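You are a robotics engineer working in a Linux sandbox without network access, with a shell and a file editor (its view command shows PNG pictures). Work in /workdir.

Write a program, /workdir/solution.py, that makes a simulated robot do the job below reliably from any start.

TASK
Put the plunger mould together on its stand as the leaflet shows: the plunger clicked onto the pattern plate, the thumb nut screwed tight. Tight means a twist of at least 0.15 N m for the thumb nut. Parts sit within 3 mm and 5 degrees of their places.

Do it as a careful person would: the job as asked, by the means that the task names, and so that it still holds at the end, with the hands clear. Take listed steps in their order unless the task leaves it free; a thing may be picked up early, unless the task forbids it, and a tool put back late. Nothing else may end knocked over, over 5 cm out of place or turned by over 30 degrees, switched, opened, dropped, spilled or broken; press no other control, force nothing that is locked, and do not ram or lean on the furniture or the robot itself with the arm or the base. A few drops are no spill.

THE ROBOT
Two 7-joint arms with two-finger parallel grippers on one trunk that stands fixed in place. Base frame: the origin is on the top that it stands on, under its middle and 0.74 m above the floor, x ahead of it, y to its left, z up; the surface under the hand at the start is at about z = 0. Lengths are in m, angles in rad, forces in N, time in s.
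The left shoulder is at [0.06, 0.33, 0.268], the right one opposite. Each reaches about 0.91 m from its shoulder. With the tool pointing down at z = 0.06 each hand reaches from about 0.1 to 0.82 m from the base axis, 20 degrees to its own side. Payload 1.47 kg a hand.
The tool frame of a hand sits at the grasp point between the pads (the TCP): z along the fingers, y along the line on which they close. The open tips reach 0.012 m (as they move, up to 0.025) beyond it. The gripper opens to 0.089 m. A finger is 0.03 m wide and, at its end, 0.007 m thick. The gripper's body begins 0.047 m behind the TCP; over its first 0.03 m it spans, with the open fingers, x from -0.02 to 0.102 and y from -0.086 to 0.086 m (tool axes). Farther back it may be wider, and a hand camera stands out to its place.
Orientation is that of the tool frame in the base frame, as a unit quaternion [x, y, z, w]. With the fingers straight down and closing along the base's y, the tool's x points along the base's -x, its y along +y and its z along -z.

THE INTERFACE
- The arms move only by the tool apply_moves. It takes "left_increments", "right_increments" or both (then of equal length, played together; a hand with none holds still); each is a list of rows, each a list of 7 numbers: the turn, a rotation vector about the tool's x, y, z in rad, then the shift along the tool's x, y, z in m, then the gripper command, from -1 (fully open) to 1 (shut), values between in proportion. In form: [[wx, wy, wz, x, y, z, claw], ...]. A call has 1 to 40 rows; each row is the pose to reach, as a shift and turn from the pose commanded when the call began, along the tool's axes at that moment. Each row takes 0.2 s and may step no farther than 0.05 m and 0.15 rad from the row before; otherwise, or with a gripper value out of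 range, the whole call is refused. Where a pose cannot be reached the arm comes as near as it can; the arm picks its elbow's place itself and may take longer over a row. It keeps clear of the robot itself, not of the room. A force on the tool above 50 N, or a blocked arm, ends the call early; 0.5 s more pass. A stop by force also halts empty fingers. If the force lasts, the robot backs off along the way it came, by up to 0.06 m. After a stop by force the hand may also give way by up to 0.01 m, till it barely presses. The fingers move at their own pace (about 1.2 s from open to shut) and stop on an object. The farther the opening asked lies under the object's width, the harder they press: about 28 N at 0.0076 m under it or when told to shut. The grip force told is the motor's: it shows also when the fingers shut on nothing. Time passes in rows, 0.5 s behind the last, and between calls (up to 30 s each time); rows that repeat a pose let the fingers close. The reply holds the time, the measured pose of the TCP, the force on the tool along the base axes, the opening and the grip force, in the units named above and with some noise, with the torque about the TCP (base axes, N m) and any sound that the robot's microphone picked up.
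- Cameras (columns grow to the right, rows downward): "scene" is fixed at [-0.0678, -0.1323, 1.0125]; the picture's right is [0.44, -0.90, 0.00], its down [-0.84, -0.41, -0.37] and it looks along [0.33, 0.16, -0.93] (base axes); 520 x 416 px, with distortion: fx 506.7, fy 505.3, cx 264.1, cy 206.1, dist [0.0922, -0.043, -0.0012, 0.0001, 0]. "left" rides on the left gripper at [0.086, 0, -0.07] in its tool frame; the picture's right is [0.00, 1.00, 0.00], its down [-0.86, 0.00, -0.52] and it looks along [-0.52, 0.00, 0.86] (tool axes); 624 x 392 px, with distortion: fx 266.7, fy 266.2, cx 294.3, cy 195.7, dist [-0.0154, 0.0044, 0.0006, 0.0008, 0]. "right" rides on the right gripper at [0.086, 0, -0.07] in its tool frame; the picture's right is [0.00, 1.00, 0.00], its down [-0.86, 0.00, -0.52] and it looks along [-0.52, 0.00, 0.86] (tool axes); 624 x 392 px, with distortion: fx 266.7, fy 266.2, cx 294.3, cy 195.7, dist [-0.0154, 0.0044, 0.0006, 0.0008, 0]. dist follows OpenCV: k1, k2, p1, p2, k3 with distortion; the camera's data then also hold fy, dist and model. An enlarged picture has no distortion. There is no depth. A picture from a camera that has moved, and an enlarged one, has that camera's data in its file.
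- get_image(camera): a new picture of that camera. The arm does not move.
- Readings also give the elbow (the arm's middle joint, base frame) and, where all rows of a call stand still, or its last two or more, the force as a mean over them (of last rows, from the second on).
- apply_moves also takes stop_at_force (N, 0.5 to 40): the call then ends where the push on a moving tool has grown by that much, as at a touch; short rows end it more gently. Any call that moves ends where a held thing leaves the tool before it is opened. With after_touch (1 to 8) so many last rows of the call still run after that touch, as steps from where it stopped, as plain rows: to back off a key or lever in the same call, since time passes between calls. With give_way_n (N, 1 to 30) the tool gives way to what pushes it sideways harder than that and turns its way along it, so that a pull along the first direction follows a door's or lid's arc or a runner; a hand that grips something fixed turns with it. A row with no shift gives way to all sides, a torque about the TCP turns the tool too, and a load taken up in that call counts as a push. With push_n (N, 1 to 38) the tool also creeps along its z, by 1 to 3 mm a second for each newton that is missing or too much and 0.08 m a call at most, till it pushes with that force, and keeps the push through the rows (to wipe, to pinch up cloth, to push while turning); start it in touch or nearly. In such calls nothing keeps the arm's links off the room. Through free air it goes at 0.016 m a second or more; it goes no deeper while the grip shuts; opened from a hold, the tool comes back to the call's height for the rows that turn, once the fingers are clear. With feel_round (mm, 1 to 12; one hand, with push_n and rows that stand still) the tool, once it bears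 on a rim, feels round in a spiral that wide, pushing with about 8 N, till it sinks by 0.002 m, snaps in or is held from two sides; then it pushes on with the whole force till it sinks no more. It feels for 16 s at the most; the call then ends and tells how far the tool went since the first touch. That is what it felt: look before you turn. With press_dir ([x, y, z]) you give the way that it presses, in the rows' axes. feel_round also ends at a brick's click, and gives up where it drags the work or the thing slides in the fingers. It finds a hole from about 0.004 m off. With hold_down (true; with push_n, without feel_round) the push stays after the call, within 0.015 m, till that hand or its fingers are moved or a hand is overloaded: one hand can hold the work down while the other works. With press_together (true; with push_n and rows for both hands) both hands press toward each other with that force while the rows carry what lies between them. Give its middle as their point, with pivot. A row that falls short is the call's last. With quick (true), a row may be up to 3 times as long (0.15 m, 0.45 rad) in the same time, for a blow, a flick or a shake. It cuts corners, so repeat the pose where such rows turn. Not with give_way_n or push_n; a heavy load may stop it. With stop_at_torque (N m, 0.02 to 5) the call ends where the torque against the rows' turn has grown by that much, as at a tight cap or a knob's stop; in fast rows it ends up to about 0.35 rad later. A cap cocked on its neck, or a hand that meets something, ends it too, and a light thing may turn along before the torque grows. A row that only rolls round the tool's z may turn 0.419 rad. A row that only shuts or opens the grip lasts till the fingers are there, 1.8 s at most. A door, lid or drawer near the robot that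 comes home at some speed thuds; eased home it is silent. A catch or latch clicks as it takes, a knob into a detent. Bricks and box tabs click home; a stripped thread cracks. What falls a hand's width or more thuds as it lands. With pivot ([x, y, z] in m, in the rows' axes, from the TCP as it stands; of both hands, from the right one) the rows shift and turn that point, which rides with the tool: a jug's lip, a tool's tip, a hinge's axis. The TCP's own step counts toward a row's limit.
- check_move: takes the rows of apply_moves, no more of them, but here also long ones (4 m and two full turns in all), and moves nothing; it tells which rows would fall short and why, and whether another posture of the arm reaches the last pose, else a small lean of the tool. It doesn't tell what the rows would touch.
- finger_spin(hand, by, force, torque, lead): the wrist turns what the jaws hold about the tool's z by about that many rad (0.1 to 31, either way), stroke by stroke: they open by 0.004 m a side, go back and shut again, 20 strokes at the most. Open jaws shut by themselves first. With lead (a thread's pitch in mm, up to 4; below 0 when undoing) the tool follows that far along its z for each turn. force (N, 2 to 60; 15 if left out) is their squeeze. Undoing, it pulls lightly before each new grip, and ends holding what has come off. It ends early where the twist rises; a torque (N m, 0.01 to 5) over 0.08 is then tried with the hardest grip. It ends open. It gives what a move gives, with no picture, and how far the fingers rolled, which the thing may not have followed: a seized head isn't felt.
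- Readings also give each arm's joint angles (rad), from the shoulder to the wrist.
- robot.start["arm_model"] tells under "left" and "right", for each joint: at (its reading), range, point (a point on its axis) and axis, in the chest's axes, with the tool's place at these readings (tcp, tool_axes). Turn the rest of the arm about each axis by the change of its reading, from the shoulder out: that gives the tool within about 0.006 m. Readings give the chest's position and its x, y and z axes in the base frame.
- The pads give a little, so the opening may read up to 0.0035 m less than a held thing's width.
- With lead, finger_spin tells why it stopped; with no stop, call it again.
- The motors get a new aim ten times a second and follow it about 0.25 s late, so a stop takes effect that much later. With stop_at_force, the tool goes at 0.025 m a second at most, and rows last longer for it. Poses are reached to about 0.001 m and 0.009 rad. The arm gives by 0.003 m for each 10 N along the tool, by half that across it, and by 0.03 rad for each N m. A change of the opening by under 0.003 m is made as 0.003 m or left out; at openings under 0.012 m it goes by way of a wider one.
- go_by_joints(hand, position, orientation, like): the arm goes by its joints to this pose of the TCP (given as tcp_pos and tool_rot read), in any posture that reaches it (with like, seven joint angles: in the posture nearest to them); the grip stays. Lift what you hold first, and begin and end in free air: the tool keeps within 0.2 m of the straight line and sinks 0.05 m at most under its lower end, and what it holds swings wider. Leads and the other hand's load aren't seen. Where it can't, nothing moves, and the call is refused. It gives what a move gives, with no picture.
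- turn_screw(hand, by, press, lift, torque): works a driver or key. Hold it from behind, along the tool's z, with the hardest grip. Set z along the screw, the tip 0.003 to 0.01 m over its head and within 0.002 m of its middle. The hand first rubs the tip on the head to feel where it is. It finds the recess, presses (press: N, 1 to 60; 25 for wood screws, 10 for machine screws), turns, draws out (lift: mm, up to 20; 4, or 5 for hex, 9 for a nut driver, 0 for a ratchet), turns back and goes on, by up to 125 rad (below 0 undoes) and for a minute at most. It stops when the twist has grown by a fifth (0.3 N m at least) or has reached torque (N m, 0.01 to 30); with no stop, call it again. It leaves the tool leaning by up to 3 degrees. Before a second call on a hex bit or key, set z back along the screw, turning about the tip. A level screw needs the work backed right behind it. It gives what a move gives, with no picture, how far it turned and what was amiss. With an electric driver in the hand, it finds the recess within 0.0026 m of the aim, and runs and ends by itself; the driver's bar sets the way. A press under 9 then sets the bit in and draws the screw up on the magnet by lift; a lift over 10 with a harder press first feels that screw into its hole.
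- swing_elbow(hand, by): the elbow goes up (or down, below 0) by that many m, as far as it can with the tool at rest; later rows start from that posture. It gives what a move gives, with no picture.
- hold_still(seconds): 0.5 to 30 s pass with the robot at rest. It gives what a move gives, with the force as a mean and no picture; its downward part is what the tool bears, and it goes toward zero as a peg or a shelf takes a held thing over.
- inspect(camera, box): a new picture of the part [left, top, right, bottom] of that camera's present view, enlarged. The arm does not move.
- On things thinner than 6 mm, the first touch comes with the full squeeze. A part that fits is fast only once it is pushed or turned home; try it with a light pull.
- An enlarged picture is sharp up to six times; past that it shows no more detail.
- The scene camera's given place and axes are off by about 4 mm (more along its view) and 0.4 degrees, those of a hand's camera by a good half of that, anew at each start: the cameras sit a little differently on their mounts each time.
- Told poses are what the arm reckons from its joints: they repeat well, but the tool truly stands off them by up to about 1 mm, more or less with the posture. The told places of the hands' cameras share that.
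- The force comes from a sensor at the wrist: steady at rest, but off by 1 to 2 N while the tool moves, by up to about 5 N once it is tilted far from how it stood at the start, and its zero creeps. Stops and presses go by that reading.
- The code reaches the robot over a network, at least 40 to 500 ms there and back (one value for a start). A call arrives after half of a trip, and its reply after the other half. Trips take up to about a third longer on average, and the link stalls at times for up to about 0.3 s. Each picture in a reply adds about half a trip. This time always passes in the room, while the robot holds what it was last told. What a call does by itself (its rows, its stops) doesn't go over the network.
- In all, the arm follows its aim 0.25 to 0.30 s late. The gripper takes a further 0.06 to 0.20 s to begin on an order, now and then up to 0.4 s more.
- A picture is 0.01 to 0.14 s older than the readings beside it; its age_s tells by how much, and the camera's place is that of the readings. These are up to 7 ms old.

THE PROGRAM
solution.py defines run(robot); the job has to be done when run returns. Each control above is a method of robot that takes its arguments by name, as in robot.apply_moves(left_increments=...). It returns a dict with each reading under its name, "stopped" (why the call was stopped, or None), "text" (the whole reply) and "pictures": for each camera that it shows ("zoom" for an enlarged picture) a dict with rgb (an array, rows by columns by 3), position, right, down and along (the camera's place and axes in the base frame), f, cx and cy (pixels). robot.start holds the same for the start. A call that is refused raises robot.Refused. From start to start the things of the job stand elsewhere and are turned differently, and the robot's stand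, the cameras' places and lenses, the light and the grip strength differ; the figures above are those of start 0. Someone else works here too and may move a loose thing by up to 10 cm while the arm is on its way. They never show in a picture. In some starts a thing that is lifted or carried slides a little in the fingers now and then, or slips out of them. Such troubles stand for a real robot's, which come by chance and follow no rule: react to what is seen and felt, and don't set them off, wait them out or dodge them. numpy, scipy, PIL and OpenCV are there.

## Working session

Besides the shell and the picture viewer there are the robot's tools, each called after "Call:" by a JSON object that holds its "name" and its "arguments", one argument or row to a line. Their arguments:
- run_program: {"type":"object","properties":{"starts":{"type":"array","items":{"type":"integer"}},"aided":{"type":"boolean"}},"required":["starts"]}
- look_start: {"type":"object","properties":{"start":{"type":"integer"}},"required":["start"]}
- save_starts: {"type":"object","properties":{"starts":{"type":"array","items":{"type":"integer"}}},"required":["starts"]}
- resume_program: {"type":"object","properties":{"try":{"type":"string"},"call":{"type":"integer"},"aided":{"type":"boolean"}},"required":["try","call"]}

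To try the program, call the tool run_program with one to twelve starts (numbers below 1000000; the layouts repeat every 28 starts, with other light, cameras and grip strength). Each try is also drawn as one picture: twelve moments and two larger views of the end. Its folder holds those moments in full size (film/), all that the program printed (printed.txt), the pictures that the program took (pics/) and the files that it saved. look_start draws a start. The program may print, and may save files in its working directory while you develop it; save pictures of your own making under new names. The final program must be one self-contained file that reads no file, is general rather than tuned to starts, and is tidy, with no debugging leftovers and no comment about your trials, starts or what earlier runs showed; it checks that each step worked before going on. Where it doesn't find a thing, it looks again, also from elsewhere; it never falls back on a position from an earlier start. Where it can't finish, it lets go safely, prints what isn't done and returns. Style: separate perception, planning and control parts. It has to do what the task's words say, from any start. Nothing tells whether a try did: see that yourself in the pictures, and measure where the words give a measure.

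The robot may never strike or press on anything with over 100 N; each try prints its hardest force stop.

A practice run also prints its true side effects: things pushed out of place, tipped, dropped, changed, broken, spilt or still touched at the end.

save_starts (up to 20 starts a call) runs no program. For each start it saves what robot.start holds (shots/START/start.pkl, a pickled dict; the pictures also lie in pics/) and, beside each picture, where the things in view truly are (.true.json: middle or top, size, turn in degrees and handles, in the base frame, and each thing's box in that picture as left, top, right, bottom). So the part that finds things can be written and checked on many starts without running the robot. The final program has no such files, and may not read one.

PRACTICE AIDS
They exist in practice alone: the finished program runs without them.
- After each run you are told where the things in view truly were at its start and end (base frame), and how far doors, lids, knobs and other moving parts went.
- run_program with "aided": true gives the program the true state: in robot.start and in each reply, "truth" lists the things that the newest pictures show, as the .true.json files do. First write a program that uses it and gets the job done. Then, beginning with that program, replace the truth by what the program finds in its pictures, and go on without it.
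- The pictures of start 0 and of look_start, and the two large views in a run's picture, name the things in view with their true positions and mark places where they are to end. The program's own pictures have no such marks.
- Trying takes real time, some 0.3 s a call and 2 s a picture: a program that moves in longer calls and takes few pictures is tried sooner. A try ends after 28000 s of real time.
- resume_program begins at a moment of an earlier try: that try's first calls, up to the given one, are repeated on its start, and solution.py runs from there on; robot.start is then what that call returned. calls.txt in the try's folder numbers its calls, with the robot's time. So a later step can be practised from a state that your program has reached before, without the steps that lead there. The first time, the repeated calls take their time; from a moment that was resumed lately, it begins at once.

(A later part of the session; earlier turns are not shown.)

```bash
cd /workdir && ls && wc -l src/*.py && cat src/00_head.py src/10_things.py
```

```text
build.py
calib.py
col.py
dev.py
e1.py
e2.py
ed.py
exp.py
h2.py
hooks.py
lg.sh
lib0.py
meas.py
mont.py
o1.txt
o2.txt
ov.py
pics
probe.py
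rec.py
runs
shape.py
shots
sol.py
solution.py
src
src_v1
start0
sv
t_b.py
t_bias.py
t_dbg.py
t_f2.py
t_fing.py
t_fit.py
t_kin.py
t_mc.py
t_ov.py
t_ov2.py
t_plan.py
t_pos.py
t_probe.py
t_spr.py
t_spr2.py
t_spring.py
t_st.py
t_sv.py
t_why.py
t_why2.py
t_x.py
top.py
tw.py
v
worlds.pkl
x_bare.py
xh.py
    95 src/00_head.py
   141 src/10_things.py
   345 src/20_see.py
   144 src/25_fit.py
    88 src/27_measure.py
   140 src/30_kin.py
   141 src/35_plan.py
   524 src/40_sites.py
   179 src/50_arm.py
   559 src/60_job.py
  2356 total
"""Put the plunger mould together on its stand with a two-armed robot.

The file has five parts: geometry, what is known of the things, perception
(pictures to poses), planning (poses to postures and paths) and control (the
robot's calls). The job at the end ties them together.
"""
import functools
import itertools
from dataclasses import dataclass, replace

import cv2
import numpy as np
from scipy.sparse.csgraph import dijkstra
from scipy.spatial.transform import Rotation

HANDS = ("left", "right")
X, Y, Z = np.eye(3)


class Trouble(Exception):
    """A step did not work out; it may be tried again."""


class Refusal(Trouble):
    """The robot refused a call, and nothing moved."""


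# =============================================================================
# Geometry: poses are 4 x 4 matrices, alone or in stacks
# =============================================================================

def norm(v):
    return np.linalg.norm(v, axis=-1)


def unit(v):
    return v / np.maximum(norm(v), 1e-12)[..., None]


def wrap(angle, period=2 * np.pi):
    return (angle + period / 2) % period - period / 2


def heading(angle):
    return np.array([np.cos(angle), np.sin(angle), 0.0])


def pose(rotation=np.eye(3), position=(0, 0, 0)):
    matrix = np.eye(4)
    matrix[:3, :3], matrix[:3, 3] = rotation, position
    return matrix


def shift(vector):
    return pose(position=vector)


def turn(vector):
    return pose(Rotation.from_rotvec(vector).as_matrix())


def turned_about(frame, vector, point):
    """The pose after a turn about an axis through a point, both in the base frame."""
    return shift(point) @ turn(vector) @ shift(-np.asarray(point)) @ frame


def inverse(frame):
    return np.linalg.inv(frame)


def carry(frame, points):
    """Points given in a frame, expressed in the frame's parent."""
    return np.asarray(points) @ np.swapaxes(frame[..., :3, :3], -1, -2) + frame[..., None, :3, 3]


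def place_of(frame):
    return frame[..., :3, 3]


def axis_of(frame):
    return frame[..., :3, 2]


def rotation_vector(frame):
    return Rotation.from_matrix(frame[..., :3, :3]).as_rotvec()


def angle_between(a, b):
    return np.arccos(np.clip(np.sum(unit(a) * unit(b), -1), -1, 1))


def segment_distance(points, a, b):
    along = np.clip((points - a) @ (b - a) / max((b - a) @ (b - a), 1e-12), 0, 1)
    return norm(points - a - along[..., None] * (b - a))


# =============================================================================
# The things: each has its origin in the middle of its underside, z along its axis
# =============================================================================

UPRIGHT, LYING, UPSIDE_DOWN = 0.0, np.pi / 2, np.pi
SQUARE = ((1, 1), (-1, 1), (-1, -1), (1, -1))
LOBE_DEPTH = 0.001


@dataclass(frozen=True, eq=False)
class Kind:
    """A body of revolution, or a bar or block if it has sides."""
    name: str
    colour: str
    outline_mm: tuple               # (radius, height) from the bottom up
    tilts: tuple = (UPRIGHT,)       # the leans of its axis in which it can rest
    sides: tuple = ()               # half length and half width
    hole_mm: float = 0              # half the width of the hole in its top
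    blunt_mm: tuple = ()            # corners of the outline that show no edge, nor does the wall above them
    lobes: int = 0                  # round its widest part
    coloured: tuple = (0, 1)        # the heights between which it has its colour
    falls: tuple = ()               # further leans in which it may rest after a fall
    reversible: bool = False        # its two ends are alike

    @property
    def outline(self):
        return np.array(self.outline_mm) / 1000

    @property
    def height(self):
        return self.outline[-1, 1]

    @property
    def radius(self):
        return self.outline[:, 0].max()

    def ring(self, radius, height):
        """The corners of its cross-section at a corner of the outline."""
        if self.sides:
            return np.array([(x * self.sides[0], y * self.sides[1], height) for x, y in SQUARE])
        points = circle(radius, height, int(np.clip(radius * 6000, 24, 96)))
        if self.lobes and radius == self.radius:
            points[:, :2] *= 1 - LOBE_DEPTH / radius * np.sin(self.lobes / 2 * np.arctan2(points[:, 1:2], points[:, :1])) ** 2
        return points

    def holes(self):
        half = self.hole_mm / 1000
        square = np.array([(x * half, y * half, self.height) for x, y in SQUARE])
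        return [square if self.sides else circle(half, self.height, 32)] if half else []

    def pieces(self, heights=(0, 1)):
        """Clouds of points whose convex hulls make up the body."""
        if self.sides:
            return [np.r_[self.ring(0, 0), self.ring(0, self.height)]]
        return [np.r_[circle(*low, 20), circle(*high, 20)] for low, high in itertools.pairwise(self.outline)
                if heights[0] <= low[1] < high[1] <= heights[1]]

    def has_heading(self, tilt):
        """Whether it matters which way it points when it rests with a tilt."""
        return bool(self.sides) or tilt not in (UPRIGHT, UPSIDE_DOWN)

    def resting(self, xy, yaw=0.0, tilt=UPRIGHT):
        """Its pose on the table, with its middle over xy."""
        frame = turn(Z * yaw) @ turn((-X if self.sides else Y) * tilt)
        lowest = np.min(self.outline[:, 1] * np.cos(tilt) - (self.sides[1] if self.sides else self.outline[:, 0]) * np.sin(tilt))
        middle = axis_of(frame) * self.height / 2
        return shift([xy[0] - middle[0], xy[1] - middle[1], -lowest]) @ frame

    def contains(self, points, skin=0.0):
        """Which points, given in its own frame, lie deeper inside than skin."""
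        height = points[..., 2]
        within = (height > skin) & (height < self.height - skin)
        if self.sides:
            return within & np.all(np.abs(points[..., :2]) < np.subtract(self.sides, skin), -1)
        radii, heights = self.outline[:, 0], self.outline[:, 1] + 1e-9 * np.arange(len(self.outline))
        wall = np.minimum(np.interp(height - skin, heights, radii), np.interp(height + skin, heights, radii))
        return within & (norm(points[..., :2]) < wall - skin - LOBE_DEPTH * bool(self.lobes))


def circle(radius, height, count):
    angles = np.arange(count) * 2 * np.pi / count
    return np.c_[radius * np.cos(angles), radius * np.sin(angles), np.full(count, height)]


STAND = Kind("stand", "dark or wood", ((45, 0), (45, 14), (22.5, 14), (22.5, 48), (16.5, 48), (14.5, 52)))
PLATE = Kind("pattern plate", "pink", ((23.4, 0), (23.4, 11.6), (5.75, 11.6), (5.75, 17.8), (5.25, 19.4)),
             falls=(LYING, UPSIDE_DOWN))
PLUNGER = Kind("plunger", "green", ((23.25, 0), (23.25, 10.8), (4.6, 10.8), (4.6, 84), (3.4, 84), (3.4, 98), (3, 98), (3, 108.8), (2, 110)),
               tilts=(np.radians(101.8), UPRIGHT), blunt_mm=((3.4, 84), (3.4, 98)), coloured=(0, 0.085))
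BARREL = Kind("barrel", "grey", ((27.5, 0), (27.5, 64), (11, 64), (11, 74)), (UPRIGHT, LYING), hole_mm=5.6, falls=(UPSIDE_DOWN,))
SPRING = Kind("spring", "grey", ((7, 0), (7.5, 0.8), (7.5, 44), (7, 45)), (UPRIGHT, LYING), blunt_mm=((7, 0), (7, 45)), reversible=True)
COLLAR = Kind("collar", "yellow", ((11.85, 0), (11.85, 10)), hole_mm=6.45, falls=(LYING,), reversible=True)
HANDLE = Kind("handle", "green", ((41.5, 0), (41.5, 14)), sides=(0.0395, 0.0106), hole_mm=3.8, falls=(LYING,), reversible=True)
NUT = Kind("thumb nut", "pink", ((7, 0), (7, 4.85), (13.95, 4.85), (13.95, 17), (11, 19)), lobes=8, falls=(LYING, UPSIDE_DOWN))
SHANK = Kind("square shank", "grey", ((5, 0), (5, 14)), sides=(0.0035, 0.0035))
BLOCK = Kind("peg block", "wood", ((42.5, 0), (42.5, 12)), sides=(0.03, 0.03))
TUB = Kind("tub", "yellow", ((55, 0), (55, 112), (56, 112), (56, 128)), coloured=(0.11, 1))
PARTS = (PLATE, PLUNGER, BARREL, SPRING, COLLAR, HANDLE, NUT)
# The height of each part's underside over the table in the finished mould.
SEAT = {STAND: 0.0, PLATE: 0.048, PLUNGER: 0.060, BARREL: 0.014, SPRING: 0.088, COLLAR: 0.133, HANDLE: 0.144, NUT: 0.158}
# The leaflet's easel, seen from its side: (back from its front edge, height); and its width.
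EASEL, EASEL_WIDTH = np.array([(0, 0), (0.134, 0.265), (0.14, 0.265), (0.193, 0)]), 0.42


@dataclass(frozen=True, eq=False)
class Thing:
    """A kind of thing at a pose."""
    kind: Kind
    frame: np.ndarray

    @property
    def middle(self):
        return place_of(self.frame) + axis_of(self.frame) * self.kind.height / 2

    @property
    def tilt(self):
        return angle_between(axis_of(self.frame), Z)

    @property
    def top(self):
        return place_of(self.frame) + axis_of(self.frame) * self.kind.height

    @property
    def rest(self):
        """The tilt of the way of resting that it is nearest to."""
        return min(self.kind.tilts + self.kind.falls, key=lambda tilt: abs(tilt - self.tilt))

    @property
    def yaw(self):
        return np.arctan2(-self.frame[0, 1], self.frame[1, 1])

    def pieces(self, heights=(0, 1)):
        return [carry(self.frame, piece) for piece in self.kind.pieces(heights)]

    def moved(self, by):
        return Thing(self.kind, by @ self.frame)

    def contains(self, points, skin=0.0):
        return self.kind.contains((points - place_of(self.frame)) @ self.frame[:3, :3], skin)
```

```bash
cd /workdir && cat src/35_plan.py
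```

```text
NO_BALLS = np.zeros((0, 4))

def balls_along(capsules, spacing):
    return np.array([(*point, radius) for a, b, radius in capsules
                     for point in np.linspace(a, b, 1 + int(np.ceil(norm(np.subtract(a, b)) / (spacing * radius))))])


def balls_of(thing):
    """Balls (x, y, z, radius) that fill a thing."""
    kind = thing.kind
    if kind.sides:
        size = min(kind.sides[1], 0.013)
        balls = [(x, y, kind.height / 2, 1.15 * size) for x in np.linspace(size - kind.sides[0], kind.sides[0] - size, 5)
                 for y in np.unique(np.linspace(size - kind.sides[1], kind.sides[1] - size, 3))]
    else:
        balls = []
        for (radius, low), (_, high) in itertools.pairwise(kind.outline):
            size = min(radius, max((high - low) / 2, 0.007))
            if high - low > 0.003:
                heights = np.linspace(low, high, 2 * int(np.ceil((high - low) / size / 1.5)) + 1)[1::2]
                count = 1 if size > 0.9 * radius else int(np.ceil(4 * (radius - size) / size)) + 3
                balls += [(*point, size) for height in heights for point in circle(radius - size, height, count)]
    balls = np.array(balls)
    return np.c_[carry(thing.frame, balls[:, :3]), balls[:, 3]]


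def posts_of(thing):
    """Upright cylinders (x, y, radius, top) on the table that cover a thing."""
    if thing.kind.sides or 0.3 < thing.tilt < np.pi - 0.3:
        top = 0.03 if thing.kind is BLOCK else 0
        return [(x, y, radius, max(z + radius, top)) for x, y, z, radius in balls_of(thing)]
    return [(*piece.mean(0)[:2], norm(piece[:, :2] - piece.mean(0)[:2]).max(), piece[:, 2].max()) for piece in thing.pieces()]


def gaps_between(centres, radii, balls):
    """The least gap of each stack of balls (n, k, 3) to the other balls."""
    square = np.sum(centres ** 2, -1)[..., None] + np.sum(balls[:, :3] ** 2, -1) - 2 * centres @ balls[:, :3].T
    return (np.sqrt(np.maximum(square, 0)) - radii[:, None] - balls[:, 3]).min((1, 2))


class Room:
    """Tells how clear postures of one arm are, with its opening and load, of all that it must not touch."""

    def __init__(self, chain, table, things, gap=FULL_GAP, load=None, other_arm=NO_BALLS):
        self.chain, self.table = chain, table
        self.posts = np.array([post for thing in things for post in posts_of(thing)] + [(0, 0, 0, 0)])
        load_balls = NO_BALLS if load is None else balls_of(load)
        self.tool_balls = np.vstack([HAND_BODY, finger_balls(gap), load_balls])
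        other_foot = chain.foot * (1, -1, 1)
        column = [(other_foot, other_foot + 0.14 * Z, 0.086), (other_foot + 0.2 * Z, other_foot + 0.28 * Z, 0.07)]
        self.robot = np.vstack([balls_along(MAST, 0.9) + (0, 0, 0, 0.008), other_arm, balls_along(column, 0.5)])
        links = np.r_[chain.ball_links, np.full(len(self.tool_balls), 7)]
        self.moving = links >= 2
        self.bulky = np.arange(len(links)) < len(chain.ball_links) + len(HAND_BODY)
        # The robot keeps its own parts farther from itself than a load has to stay.
        self.leeway = 0.012 * (np.arange(len(links)) >= len(links) - len(load_balls))
        self.pairs = np.nonzero((links[None] - links[:, None] >= 3) & (links[None] >= 5))
        self.pair_berths = np.array([0.037, 0.016, 0.016, 0.008, 0.008])[links[self.pairs[0]]] - self.leeway[self.pairs[1]]

    def gaps(self, joints):
        """For postures (n, 7): the gaps to spare toward the things, toward the table top, and toward all else."""
        if len(joints) > 200:
            return np.concatenate([self.gaps(part) for part in np.array_split(joints, len(joints) // 100)], 1)
        centres, radii = self.chain.balls(joints, self.tool_balls)
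        a, b = self.pairs
        rest = [(norm(centres[:, a] - centres[:, b]) - radii[a] - radii[b] - self.pair_berths).min(1)]
        centres, radii, bulky = centres[:, self.moving], radii[self.moving], self.bulky[self.moving]
        rest += [gaps_between(centres, radii - self.leeway[self.moving], self.robot)]
        easel = self.table.easel_distance(centres) - radii
        rest += [easel[:, bulky].min(1) - 0.012]
        rest += [(distance + (0.01 if wall else 0.2) - centres @ normal - radii).min(1) for normal, distance, wall in self.table.edges]
        rest += [(centres[..., 2] - radii)[:, bulky].min(1) - 0.006]
        aside = np.hypot(centres[..., :1] - self.posts[:, 0], centres[..., 1:2] - self.posts[:, 1]) - self.posts[:, 2]
        over = centres[..., 2:] - self.posts[:, 3]
        posts = np.hypot(np.maximum(aside, 0), np.maximum(over, 0)).min(2) - radii - 0.004 * bulky
        things = np.minimum(posts, easel).min(1) - 0.002
        return np.array([things, (centres[..., 2] - radii).min(1), np.min(rest, 0)])

    def travel_gap(self, joints):
        """The gap to spare on the move, when the table and its things get a wider berth."""
        return (self.gaps(joints) - [[0.012], [0.025], [0]]).min(0)

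    def clear_between(self, a, b, least):
        centres, _ = self.chain.balls(np.linspace(a, b, 5), self.tool_balls)
        steps = 2 + int(norm(np.diff(centres, axis=0)).max(1).sum() / 0.012)
        postures = np.linspace(a, b, steps + 1)[1:-1]
        return self.travel_gap(postures[steps // 2 % 6::6] if steps > 12 else postures).min() >= least and (
            steps <= 12 or self.travel_gap(postures).min() >= least)


def joint_distance(a, b):
    return norm((a - b) * (1, 1, 0.8, 0.8, 0.6, 0.6, 0.25))


@functools.cache
def resting_postures(chain):
    """Postures with the hand high and pointing down, all round the arm's foot."""
    spots = [shift(chain.foot + reach * heading(bearing) + height * Z) @ turn(Z * bearing) @ turn(Y * np.pi)
             for reach in (0.22, 0.3, 0.4) for bearing in np.radians(np.arange(-160, 161, 20)) for height in (0.22, 0.32, 0.45)]
    _, joints = chain.postures(np.array(spots), (0, -0.1, 0.1))
    return joints[chain.slack(joints) > 0.15]


def find_path(room, start, goal, resting, random):
    """Postures from start to goal with clear straight joint moves between them, or None."""
    chain = room.chain
    ends = np.array([start, goal])
    if room.gaps(ends[1:]).min() < -0.002:
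        return None
    allowed = np.minimum(room.travel_gap(ends) - 0.002, 0)
    lifted, reached = chain.solve(np.concatenate([shift(Z * rise) @ chain.tool(ends) for rise in (0.04, 0.08, 0.14, 0.2)]),
                                  np.tile(ends, (4, 1)))
    lifted = lifted[reached]
    rolled = [np.c_[lifted[:, :6], np.full(len(lifted), end[6])] for end in ends]
    for count in (0, 40, 150, 400):
        share = random.random((2 * count, 1))
        between = start + share * (goal - start)
        loose = between[:count] + random.normal(size=(count, 7)) * random.uniform(0.1, 0.8, (count, 1))
        high = np.c_[resting[random.integers(len(resting), size=count), :6], between[count:, 6]]
        nodes = np.vstack([lifted, *rolled, loose, high])
        nodes = np.vstack([ends, nodes[(chain.slack(nodes) > 0.05) & (room.travel_gap(nodes) > 0.01)]])
        lengths = joint_distance(nodes[:, None], nodes[None]) + 0.15
        checked = set()
        while len(checked) < 30 + 2 * count:
            _, before = dijkstra(lengths, indices=1, return_predecessors=True)
            if before[0] < 0:
                break
            route = [0]
            while route[-1] != 1:
                route.append(before[route[-1]])
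            for a, b in itertools.pairwise(route):
                if (a, b) not in checked:
                    checked.add((a, b))
                    if not room.clear_between(nodes[a], nodes[b], min(allowed[0] * (a == 0), allowed[1] * (b == 1))):
                        lengths[a, b] = lengths[b, a] = 0
                        break
            else:
                return nodes[route]
    return None
```

```bash
cd /workdir && cat src/40_sites.py
```

```text
@dataclass(frozen=True)
class Grip:
    """A way to take a part between the pads, which close across its axis."""
    slant: float        # degrees between the fingers and its axis; below 0 the camera is toward its top
    height: float       # the point on its axis that the pads take
    width: float
    cost: float = 0.0
    by_ends: bool = False       # it is taken by its ends instead
    turning: bool = False       # the fingertips stay short, to clear the table when it has been turned over
    along: float = 0.0          # how far the pads stay back from its middle
    spare: float = 0.016        # how much wider than it the fingers open

    @property
    def opening(self):
        return min(self.width + self.spare, FULL_GAP)

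    def lean(self, tilt):
        """How far from straight down the fingers point when the part has a tilt."""
        return wrap(np.radians(abs(self.slant)) - tilt)

    def tool_in_part(self, part):
        """The tool's pose in the part's frame, with the fingers' lower corner just off the table."""
        tilt, lean = part.rest, self.lean(part.rest)
        room = place_of(part.kind.resting((0, 0), 0, tilt))[2] + self.height * np.cos(tilt) - 0.002
        sine, cosine = max(abs(np.sin(lean)), 1e-6), max(np.cos(lean), 0.1)
        across = np.clip((room - 0.005 * cosine) / sine, 0.0045, 0.0245) if self.turning else np.clip(room / 2 / sine, 0.0045, 0.015)
        inset = min((room - across * sine) / cosine, 0.005 if self.turning else 0.014)
        flip = 1 if self.slant >= 0 else -1
        pads = shift([-flip * np.sign(lean) * (0.015 - across), 0, inset - finger_reach(self.width)])
        return (shift([-self.along, 0, self.height]) @ turn((Z if part.kind.sides else X) * np.pi / 2 * self.by_ends)
                @ turn(Y * (np.pi - np.radians(abs(self.slant)))) @ turn(Z * np.pi * (flip < 0)) @ pads)

    def load(self, part):
        """The part in the tool frame, when taken as it rests."""
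        return Thing(part.kind, inverse(self.tool_in_part(part)))


def grips(height, width, *slants, cost=0.0, **details):
    """Grips at the slants to either side, dearer in the order given."""
    return tuple(Grip(side * slant, height, width, cost + 0.8 * rank, **details)
                 for rank, slant in enumerate(slants) for side in ((1, -1) if slant % 180 else (1,)))


def fallen_grips(low, high, width):
    """Grips for a flat round part that lies on its rim or upside down, at two heights near its faces."""
    middle = (low + high) / 2
    return (grips(high, width, 45, 55, cost=2.5, turning=True) + grips(low, width, 135, 125, cost=2.5, turning=True)
            + grips(middle, width, 90, 180, cost=1.0) + grips(middle, width, 70, 110, 160, cost=2.5, spare=0.008)
            + grips(middle, width, 180, 165, 150, cost=3.0, along=0.006, spare=0.008))


# The grips that put a part on the mould, and further ones that only move it or stand it up.
FITTING_GRIPS = {
    PLATE: grips(0.008, 0.047, 0, 12, 22), PLUNGER: grips(0.06, 0.010, 0), BARREL: (Grip(30, 0.056, 0.055), Grip(-30, 0.056, 0.055, 1.5)),
    SPRING: grips(0.036, 0.0156, 0, 15, 30), COLLAR: grips(0.007, 0.024, 0, 12, 22), HANDLE: grips(0.009, 0.022, 0),
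    NUT: grips(0.014, 0.0265, 0)}
CRAMPED = {"cost": 2.5, "spare": 0.008}
MOVING_GRIPS = {
    STAND: grips(0.038, 0.045, 0, 20, 40),
    PLATE: (grips(0.008, 0.047, 32, 42) + grips(0.008, 0.047, 25, cost=2.0, along=0.007)
            + grips(0.008, 0.047, 0, 15, along=0.007, **CRAMPED) + fallen_grips(0.004, 0.008, 0.047)),
    PLUNGER: (grips(0.05, 0.010, 47, 65, 80, 102, 125) + grips(0.072, 0.010, 58, cost=1.0)
              + grips(0.072, 0.010, 80, 102, 125, 145, **CRAMPED) + grips(0.035, 0.010, 25, 60, 102, 125, **CRAMPED)),
    BARREL: (grips(0.056, 0.055, 0) + grips(0.045, 0.055, 45, 65) + grips(0.03, 0.055, 90, 115, 135, cost=1.0)
             + grips(0.012, 0.055, 180, 150, 110, 80, **CRAMPED) + grips(0.054, 0.055, 15, 45, 70, 100, **CRAMPED)
             + grips(0.037, 0.074, 90, 70, 110, cost=4.0, by_ends=True)),
    SPRING: (grips(0.03, 0.0156, 45, 65) + grips(0.03, 0.0156, 35, 55, 90, **CRAMPED) + grips(0.04, 0.0156, 35, 60, 90, **CRAMPED)
             + grips(0.0225, 0.045, 90, 70, cost=5.0, by_ends=True)),
    COLLAR: (grips(0.007, 0.024, 32, 42) + grips(0.007, 0.024, 25, cost=2.0, along=0.006) + grips(0.007, 0.024, 0, 15, along=0.006, **CRAMPED)
             + grips(0.008, 0.024, 45, 55, cost=2.5, turning=True) + grips(0.005, 0.024, 90, 70, **CRAMPED)),
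    HANDLE: (grips(0.009, 0.022, 15, 30) + grips(0.009, 0.022, 0, 20, 40, cost=0.5, along=0.028)
             + grips(0.008, 0.079, 10, 22, 36, 90, 70, cost=1.0, by_ends=True) + grips(0.009, 0.079, 45, 55, cost=2.5, by_ends=True, turning=True)),
    NUT: (grips(0.012, 0.0265, 15, 30, 42) + grips(0.012, 0.0265, 32, cost=2.0, along=0.009)
          + grips(0.012, 0.0265, 0, 15, along=0.006, **CRAMPED) + fallen_grips(0.008, 0.014, 0.0265))}
GRIPS = {kind: FITTING_GRIPS.get(kind, ()) + further for kind, further in MOVING_GRIPS.items()}
YAWS = np.radians(np.arange(0, 360, 15))
NUDGE = 0.04            # how far the stand may be set aside
STROKE = np.pi / 2      # how far the wrist rolls at a time to turn the nut, or at most to match the handle to its square


def turns_of(part):
    """The part in each yaw that looks the same."""
    count = 24 if not part.kind.has_heading(part.rest) else 2 if part.kind.reversible else 1
    return [Thing(part.kind, turned_about(part.frame, Z * 2 * np.pi * k / count, part.middle)) for k in range(count)]


def layings(kind, spot, tilt):
    """The ways, other than its turns, in which a part can rest at a spot with a tilt."""
    count = 1 if not kind.has_heading(tilt) else 4 if kind.reversible else 8
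    return [Thing(kind, kind.resting(spot, k * np.pi / 4, tilt)) for k in range(count)]


def next_tilt(part):
    """The next way of resting on a part's way to standing upright."""
    return LYING if part.rest == UPSIDE_DOWN else UPRIGHT


def looking_at(tool, point, sight):
    """The tool's pose, shifted so that the point lies at sight in its frame."""
    return pose(tool[:3, :3], point - tool[:3, :3] @ sight)


def placing(load, goal, tool):
    """The tool's pose that has the load, given in its frame, at the goal. A round load's yaw is left as in tool."""
    if load.kind.sides:
        return goal.frame @ inverse(load.frame)
    tool = turn(np.cross(axis_of(tool @ load.frame), axis_of(goal.frame))) @ tool
    return shift(goal.middle - load.moved(tool).middle) @ tool


def corners_of(thing):
    return np.concatenate(thing.pieces())


def fingertips(tool, gap):
    """The height of the fingers' lowest corner."""
    return carry(tool, [(x * 0.015, y * gap / 2, finger_reach(gap)) for x, y in SQUARE])[:, 2].min()


def line_to_part(part, tool, gap, lift):
    """The poses to look at a part from, to hover over it and to take it, with the fingers off the table."""
    tool = shift(Z * max(0.001 - fingertips(tool, gap), 0)) @ tool
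    nearest = ((corners_of(part) - part.middle) @ axis_of(tool)).min()
    look = looking_at(tool, part.middle, np.array([0.005, 0, 0.07 - nearest]))
    look[2, 3] = max(look[2, 3], tool[2, 3] + lift + 0.02)
    return np.array([look, shift(Z * lift) @ tool, tool])


def line_to_seat(part, tool, top, gap):
    """The poses to look past the load at the mould's top from, to hover over it and to let go of the part."""
    load = carry(inverse(tool), corners_of(part)) - place_of(CAMERA)
    depth = load[:, 2].max() + 0.04
    sight = place_of(CAMERA) + (max(np.max(load[:, 0] / load[:, 2]) * depth + 0.03, -0.05), 0, depth)
    seat = place_of(part.frame)[2]
    rise = max(top[2] + 0.012 - seat, max(top[2], seat + part.kind.height) + 0.016 - fingertips(tool, gap))
    return np.array([looking_at(tool, top, sight), shift(Z * rise) @ tool, tool])


def line_to_handle(handle, slant):
    """The poses in which a hand comes up to the handle's end from the side, and holds it clear of the nut."""
    lean = np.radians(abs(slant))
    corner = np.array([-0.016, 0, HANDLE.height - 0.001 - 0.014 / np.tan(lean)])
    flip = 1 if slant > 0 else -1
    tool = (handle.frame @ shift(corner) @ turn(Y * (np.pi - lean)) @ turn(Z * np.pi * (flip < 0))
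            @ shift([flip * 0.015, 0, -finger_reach(0.022)]))
    back = handle.frame[:3, 0] * -1
    return np.array([shift(0.065 * back + 0.015 * Z) @ tool, shift(0.03 * back) @ tool, tool])


@dataclass(frozen=True, eq=False)
class Site:
    """A line of tool poses to a part, the first to look from and the last to act at, and the postures along it."""
    hand: str
    part: Thing
    poses: np.ndarray
    postures: np.ndarray
    cost: float


def follow_lines(lines, travel_room, leg_rooms, now, roll):
    """The ways in which an arm can follow lines of poses (n, 3, 4, 4): (index of the line, postures, cost).

    Each of the two legs has its room. At the end the wrist rolls on by roll.
    """
    chain = travel_room.chain
    index, joints = chain.postures(lines[:, 0])
    keep = chain.slack(joints) > 0.06
    if keep.any():
        keep[keep] = travel_room.travel_gap(joints[keep]) > 0
    index, trail = index[keep], joints[keep][:, None]
    cost = 0.15 * joint_distance(trail[:, 0], now)
    worst = np.ones((3, len(index)))
    stops = [(room, lines[:, leg] + share * (lines[:, leg + 1] - lines[:, leg]))
             for leg, room in enumerate(leg_rooms) for share in (1 / 3, 2 / 3, 1)]
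    stops += [(leg_rooms[-1], lines[:, -1] @ turn(Z * angle)) for angle in np.linspace(0, roll, 1 + int(np.ceil(roll / 0.4)))[1:]]
    for room, targets in stops:
        if not len(index):
            return []
        joints, reached = chain.solve(targets[index], trail[:, -1], rounds=5)
        things, top, rest = room.gaps(joints)
        slack, stride = chain.slack(joints), joint_distance(joints, trail[:, -1])
        keep = reached & (things > 0) & (top > -0.002) & (rest > 0) & (slack > 0.02) & (stride < 0.45)
        worst = np.minimum(worst, [things / 0.012, rest / 0.05, slack / 0.6])[:, keep]
        index, trail, cost = index[keep], np.concatenate([trail, joints[:, None]], 1)[keep], (cost + 2 * stride ** 2)[keep]
    cost = cost + 3 * ((1 - worst) ** 2).sum(0) + 3 * (worst[2] < 0.16) + 0.15 * np.abs(trail[:, -1, 4]) + 0.3 * (np.abs(trail[:, -1, 5]) < 0.25)
    return list(zip(index, trail, cost))


@dataclass(eq=False)
class Body:
    """An arm as it stands."""
    chain: Chain
    joints: np.ndarray
    gap: float
    load: Thing = None      # in the tool frame

    def balls(self, joints=None, fingers=True):
        """Balls (x, y, z, radius) that fill it, as it stands or in all the given postures."""
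        tool_balls = [HAND_BODY] + [finger_balls(self.gap)] * fingers + ([balls_of(self.load)] if self.load else [])
        centres, radii = self.chain.balls(np.atleast_2d(self.joints if joints is None else joints), np.vstack(tool_balls))
        return np.c_[centres.reshape(-1, 3), np.tile(radii, len(centres))]

    def berth(self, joints=None, hand=0.02, fingers=True):
        """Its balls, grown by what the other arm has to keep away from its links and from its hand."""
        balls = self.balls(joints, fingers).reshape(1 if joints is None else len(joints), -1, 4)
        balls[..., 3] += np.where(np.arange(balls.shape[1]) < len(self.chain.ball_links), 0.03, hand)
        return balls.reshape(-1, 4)


@dataclass(eq=False)
class World:
    """What stands where: the loose things, and the stand with the parts put on it so far; both by their kind."""
    table: Table
    loose: dict
    mould: dict

    def things(self):
        return [*self.loose.values(), *self.mould.values()]

    def top(self):
        """The highest point on the mould's axis."""
        highest = max(self.mould.values(), key=lambda part: part.top[2])
        return highest.top

    def shift_mould(self, by, but=None):
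        self.mould = {kind: part if kind is but else part.moved(shift(by)) for kind, part in self.mould.items()}

    def off_centre(self):
        """How far the parts stand aside of the stand's axis."""
        return (self.top() - self.mould[STAND].top) * (1, 1, 0)

    def is_over_mould(self, part):
        return bool(self.mould) and part.frame[2, 3] > 0.01 and norm((part.middle - self.top())[:2]) < 0.02

    def lift(self, part):
        """How far a part has to go straight up to be free."""
        return max(0.04, self.top()[2] + 0.015 - part.frame[2, 3]) if self.is_over_mould(part) else 0.04

    def seated(self, kind, yaw=0.0):
        """A part where it belongs."""
        return Thing(kind, shift([*self.top()[:2], SEAT[kind]]) @ turn(Z * yaw))


@dataclass(frozen=True)
class Transfer:
    """One hand takes a part at one site and leaves it at another: on the mould, or on the table for now."""
    grip: Grip
    pick: Site
    drop: Site
    final: bool

    @property
    def cost(self):
        return self.grip.cost + self.pick.cost + self.drop.cost


def other(hand):
    return HANDS[hand == HANDS[0]]


def cheapest(options):
    return min(options, key=lambda option: option.cost, default=None)


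class Planner:
    """Chooses hands, grips, sites and paths."""
    EASY = 6.0      # a transfer that costs no more is taken without looking for a way by the table

    def __init__(self, bodies, world):
        self.bodies, self.world = bodies, world
        self.resting = {hand: resting_postures(body.chain) for hand, body in bodies.items()}
        self.random = np.random.default_rng(0)
        self.failed = []        # sites at which something went wrong

    # ---- Paths ----

    def room(self, hand, other_arm=None):
        """The room of an arm as it is, beside the other arm as that is or beside the given balls."""
        body = self.bodies[hand]
        other_arm = self.bodies[other(hand)].berth() if other_arm is None else other_arm
        return Room(body.chain, self.world.table, self.world.things(), body.gap, body.load, other_arm)

    def path(self, hand, goal):
        """Postures that lead an arm to a goal, past the other arm; or None."""
        return find_path(self.room(hand), self.bodies[hand].joints, goal, self.resting[hand], self.random)

    def retreats(self, hand, postures):
        """Postures in which an arm is out of the way of the other arm's postures, the nearest first."""
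        body, busy = self.bodies[hand], self.bodies[other(hand)]
        if gaps_between(body.balls()[None, :, :3], body.balls()[:, 3], busy.balls(postures))[0] > 0.07:
            yield body.joints
        options = np.array([body.joints] + [np.r_[joints[:6], roll] for joints in self.resting[hand] for roll in (-1.6, 1.6)])
        gap = self.room(hand, busy.berth(postures)).travel_gap(options)
        gap = np.where(self.room(hand).travel_gap(options) > 0, gap, -1)
        cost = joint_distance(options, body.joints) - 40 * np.minimum(gap, 0.06)
        order = [i for i in np.argsort(cost) if gap[i] > 0]
        yield from options[order[:9:3] + order[9::max(len(order) // 3, 1)]]

    def lookouts(self, hand, spot):
        """High postures over the table, about a spot first, in which the wrist can roll all the way round."""
        places = place_of(self.bodies[hand].chain.tool(self.resting[hand]))
        over = (places[:, 2] > 0.3) & (self.world.table.beyond(places) < -0.03)
        order = np.argsort(norm(places[over] - spot - self.random.normal(0, 0.1, 3)))
        return (joints for joints in self.resting[hand][over][order] if self.can_roll(hand, joints))

    def can_roll(self, hand, joints):
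        return self.room(hand).travel_gap(np.array([np.r_[joints[:6], roll] for roll in np.linspace(-3, 3, 13)])).min() > 0

    def is_clear(self, hand):
        """Whether a hand is clear of the table and its things."""
        things, top, _ = self.room(hand).gaps(self.bodies[hand].joints[None])
        return things[0] > 0.008 and top[0] > 0.02

    # ---- Sites ----

    def sites(self, hand, parts, lines, gap, touched, load=None, roll=0.0, partner=None):
        """The sites at which a hand can work along one of the lines to the parts, the easiest first.

        The partner is the other arm, if that works right beside it.
        """
        def room(without, carried, other_arm):
            things = [thing for thing in self.world.things() if thing.kind not in without]
            return Room(self.bodies[hand].chain, self.world.table, things, gap, carried, other_arm)

        wide, narrow = (partner.berth(), partner.berth(hand=0.008, fingers=False)) if partner else (NO_BALLS, NO_BALLS)
        ways = follow_lines(np.array(lines), room([parts[0].kind], load, wide), (room(touched, load, narrow), room(touched, None, narrow)),
                            self.bodies[hand].joints, roll)
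        failed = [site.postures[-1] for site in self.failed if site.hand == hand]
        return sorted((Site(hand, parts[i], lines[i], trail, cost + sum(2.5 * (joint_distance(trail, joints).min() < 0.3) for joints in failed))
                       for i, trail, cost in ways), key=lambda site: site.cost)

    def part_sites(self, hand, parts, load, grip):
        """Where a hand has one of the parts in its fingers as the load: to take it from there, or to put it there."""
        touched = (load.kind, *self.world.mould) if self.world.is_over_mould(parts[0]) else (load.kind,)
        lines = [line_to_part(part, part.frame @ inverse(load.frame), grip.width, self.world.lift(part)) for part in parts]
        fall = lambda site: load.moved(site.poses[-1]).middle[2] - site.part.middle[2]
        return [replace(site, cost=site.cost + 300 * fall(site)) for site in self.sites(hand, parts, lines, grip.opening, touched, load)
                if fall(site) < 0.014]

    def picks(self, part, ways):
        """The best site for each of the ways (hand, grip) that can take a part: (grip, site), the easiest first."""
        found = [(grip, site) for hand, grip in ways if abs(grip.lean(part.rest)) < 1.1
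                 for site in self.part_sites(hand, turns_of(part), grip.load(part), grip)[:1]]
        return sorted(found, key=lambda pick: pick[0].cost + pick[1].cost)

    def seats(self, kind):
        """The best site for each way (hand, grip) that can put a part on the mould."""
        found, parts = {}, [self.world.seated(kind, yaw) for yaw in YAWS]
        for hand, grip in itertools.product(HANDS, FITTING_GRIPS[kind]):
            load = grip.load(parts[0])
            lines = [line_to_seat(part, part.frame @ inverse(load.frame), self.world.top(), grip.opening) for part in parts]
            for site in self.sites(hand, parts, lines, grip.opening, (kind, *self.world.mould), load, STROKE * (kind in (HANDLE, NUT)))[:1]:
                found[hand, grip] = site
        return found

    def viewpoint(self, kind):
        """A site from which a hand sees a part on the mould, however high it hangs there."""
        picks = self.picks(Thing(kind, shift(self.world.top())), itertools.product(HANDS, GRIPS[kind]))
        if not picks:
            raise Trouble("no hand can look at the mould")
        return picks[0]

    def close_look(self, part):
        """A site from which a hand sees a loose part from close by."""
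        others = [thing for thing in self.world.things() if thing.kind is not part.kind]
        tools = [turn(Z * yaw) @ turn(Y * (np.pi + lean)) for yaw in YAWS[::2] for lean in (0, -0.35, 0.35)]
        for depth in part.kind.height / 2 + np.array([0.08, 0.12, 0.17]):
            looks = [looking_at(tool, part.middle, Z * depth) for tool in tools]
            lines = [[look] * 3 for look in looks if unobstructed(corners_of(part), place_of(look @ CAMERA), others).mean() > 0.9]
            sites = [site for hand in HANDS if lines for site in self.sites(hand, [part] * len(lines), lines, FULL_GAP, ())]
            if sites:
                return cheapest(sites)
        raise Trouble(f"no hand can look at the {part.kind.name}")

    # ---- Moving parts ----

    def free_spots(self, part, tilt, hands):
        """Places on the table with room for a part, the nearest and handiest for the hands first."""
        kind = part.kind
        spots = np.array([(x, y, 0) for x in np.arange(0.0, 0.62, 0.02) for y in np.arange(-0.6, 0.6, 0.02)])
        posts = np.array([post for thing in self.world.things() if thing.kind is not kind for post in posts_of(thing)]
                         + [(0, 0, 0.1, 1)] + [(*body.chain.foot[:2], 0.12, 1) for body in self.bodies.values()])
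        room = np.min([(norm(spots[:, None, :2] - posts[:, :2]) - posts[:, 2] - 0.3 * np.minimum(posts[:, 3], 0.1)).min(1),
                       self.world.table.easel_distance(spots) - 0.04, -self.world.table.beyond(spots) - 0.08], 0)
        room -= norm(corners_of(Thing(kind, kind.resting((0, 0), 0, tilt)))[:, :2]).max()
        cost = sum((norm(spots - self.bodies[hand].chain.foot) - 0.36) ** 2 for hand in hands) * 10 - 6 * np.minimum(room, 0.07)
        cost += 0.5 * norm(spots - part.middle)
        chosen = []
        for i in np.argsort(cost):
            if room[i] > 0.012 and all(norm(spots[i] - spot) > 0.07 for spot in chosen):
                chosen.append(spots[i])
        return chosen[:10]

    def relay(self, part, picks, tilt, hands, onward_cost):
        """The best way to put a part down elsewhere with a tilt, counting what it costs to go on from there: (cost, way)."""
        best, picks = (np.inf, None), [(grip, pick) for grip, pick in picks if abs(grip.lean(tilt)) < 1.3][:6]
        for rank, spot in enumerate(self.free_spots(part, tilt, hands) if picks else ()):
            for there in layings(part.kind, spot, tilt):
                if best[1] and (rank > 3 or best[0] < 2 * self.EASY):
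                    return best
                ways = [Transfer(grip, pick, drop, False) for grip, pick in picks
                        for drop in self.part_sites(pick.hand, turns_of(there), grip.load(part), grip)[:1]]
                if ways:
                    best = min(best, (cheapest(ways).cost + onward_cost(there), cheapest(ways)), key=lambda found: found[0])
        return best

    def transfer(self, part):
        """The next move that brings a part nearer to the mould.

        That is onto the mould if a hand can do that easily; else nearer to upright, to where the next move is easy; else
        to such a place as it rests now; else it is a neighbour's move out of the way.
        """
        kind = part.kind
        seats = self.seats(kind)
        if not seats:
            raise Trouble(f"no hand can bring the {kind.name} to the mould")

        def fitting(thing):
            return cheapest(Transfer(grip, pick, seats[pick.hand, grip], True) for grip, pick in self.picks(thing, seats))

        def onward_cost(thing):
            if thing.rest == UPRIGHT:
                return getattr(fitting(thing), "cost", np.inf)
            ways = [(hand, grip) for hand in HANDS for grip in GRIPS[kind] if abs(grip.lean(next_tilt(thing))) < 1.15]
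            return min((grip.cost + pick.cost for grip, pick in self.picks(thing, ways)), default=np.inf)

        direct = fitting(part) if part.rest == UPRIGHT else None
        if direct and direct.cost < self.EASY:
            return direct
        picks = self.picks(part, itertools.product(HANDS, GRIPS[kind]))
        hands = [min(seats, key=lambda way: seats[way].cost + way[1].cost)[0]] + [pick.hand for _, pick in picks[:1]]
        cost, move = self.relay(part, picks, next_tilt(part), hands, onward_cost)
        if direct and direct.cost < cost + 2:
            return direct
        if not move and part.rest != UPRIGHT:
            move = self.relay(part, picks, part.rest, hands, onward_cost)[1]
        move = move or self.clearing(part)
        if not move:
            raise Trouble(f"no hand can take the {kind.name}")
        return move

    def clearing(self, part):
        """A move that takes the nearest other part away from one that is hemmed in, or None."""
        others = [thing for thing in self.world.loose.values() if thing.kind in PARTS and thing.kind is not part.kind]
        for thing in sorted(others, key=lambda thing: norm(thing.middle - part.middle)):
            if norm(thing.middle - part.middle) < 0.12:
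                picks = self.picks(thing, itertools.product(HANDS, GRIPS[thing.kind]))
                move = self.relay(thing, picks, thing.rest, HANDS, lambda there: 100 * (norm(there.middle - part.middle) < 0.15))[1]
                if move:
                    return move
        return None

    def aside(self, hand, grip):
        """A site at which a hand can put its load down."""
        body = self.bodies[hand]
        kind, held = body.load.kind, body.load.moved(body.chain.tool(body.joints))
        for tilt in sorted(kind.tilts + kind.falls, key=lambda rest: abs(rest - held.tilt)):
            for spot in self.free_spots(held, tilt, [hand]):
                for site in self.part_sites(hand, [part for there in layings(kind, spot, tilt) for part in turns_of(there)], body.load, grip)[:1]:
                    return site
        raise Trouble(f"there is no room to put the {kind.name} down")

    # ---- Screwing ----

    def tightening(self, handle_yaw):
        """The sites of the hand that holds the handle and of the one that turns the nut; the handle may turn for them."""
        grip = FITTING_GRIPS[NUT][0]
        nuts = turns_of(self.world.seated(NUT))
        lines = [line_to_part(nut, nut.frame @ grip.tool_in_part(nut), grip.width, 0.03) for nut in nuts]
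        handles = [self.world.seated(HANDLE, handle_yaw + yaw) for yaw in YAWS]
        holds = [replace(site, cost=site.cost + dear + 0.3 * (abs(wrap(site.part.yaw - handle_yaw, np.pi)) > 0.01))
                 for hand in HANDS if self.sites(other(hand), nuts, lines, grip.opening, self.world.mould, None, STROKE)
                 for slant, dear in ((90, 0.1), (75, 0), (60, 0.3), (-90, 1))
                 for site in self.sites(hand, handles, [line_to_handle(handle, slant) for handle in handles], 0.04, self.world.mould)[:12]]
        best_cost, best, tried = np.inf, None, []
        for hold in sorted(holds, key=lambda site: site.cost):
            if hold.cost > best_cost - 1 or len(tried) > (15 if best else 60):
                break
            if any(hold.hand == site.hand and joint_distance(hold.postures[-1], site.postures[-1]) < 0.35 for site in tried):
                continue
            tried.append(hold)
            holder = replace(self.bodies[hold.hand], joints=hold.postures[-1], gap=0.03, load=None)
            for twist in self.sites(other(hold.hand), nuts, lines, grip.opening, self.world.mould, None, STROKE, holder)[:1]:
                if hold.cost + twist.cost < best_cost:
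                    best_cost, best = hold.cost + twist.cost, (hold, twist)
        if best is None:
            raise Trouble("the two hands cannot reach the handle and the nut together")
        return best

    # ---- The stand's place ----

    def workload(self, stand):
        """How hard it is to build the mould on a stand that stands so."""
        fixed = {kind: thing for kind, thing in self.world.loose.items() if kind not in PARTS}
        trial, cost = Planner(self.bodies, World(self.world.table, fixed, {STAND: stand})), 0.0
        for kind in PARTS:
            cost += min((site.cost for site in trial.seats(kind).values()), default=np.inf)
            if cost == np.inf:
                return cost
            trial.world.mould[kind] = trial.world.seated(kind)
        try:
            return cost + sum(site.cost for site in trial.tightening(0.0))
        except Trouble:
            return np.inf

    def stand_shift(self):
        """A way to set the empty stand a little aside, unturned, if that makes the work much easier: (grip, site, shift)."""
        stand = self.world.mould[STAND]
        least, best = self.workload(stand) - 2.0, None
        if least < 1.8 * self.EASY:
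            return None
        posts = np.array([post for thing in self.world.loose.values() for post in posts_of(thing)] + [(0, 0, 0.06, 1)]
                         + [(*body.chain.foot[:2], 0.07, 1) for body in self.bodies.values()])
        picks = [(grip, site) for hand in HANDS for grip in GRIPS[STAND] for site in self.part_sites(hand, turns_of(stand), grip.load(stand), grip)[:40:4]]
        for by in (NUDGE * heading(bearing) for bearing in YAWS[::2]):
            there = stand.moved(shift(by))
            room = np.min(norm(there.middle[:2] - posts[:, :2]) - posts[:, 2]) - STAND.radius
            cost = self.workload(there) + 60 * max(0.03 - room, 0) if room > 0.005 else np.inf
            for grip, site in sorted(picks, key=lambda pick: pick[0].cost + pick[1].cost):
                if cost < least and self.part_sites(site.hand, [site.part.moved(shift(by))], grip.load(stand), grip):
                    least, best = cost, (grip, site, by)
        return best
```

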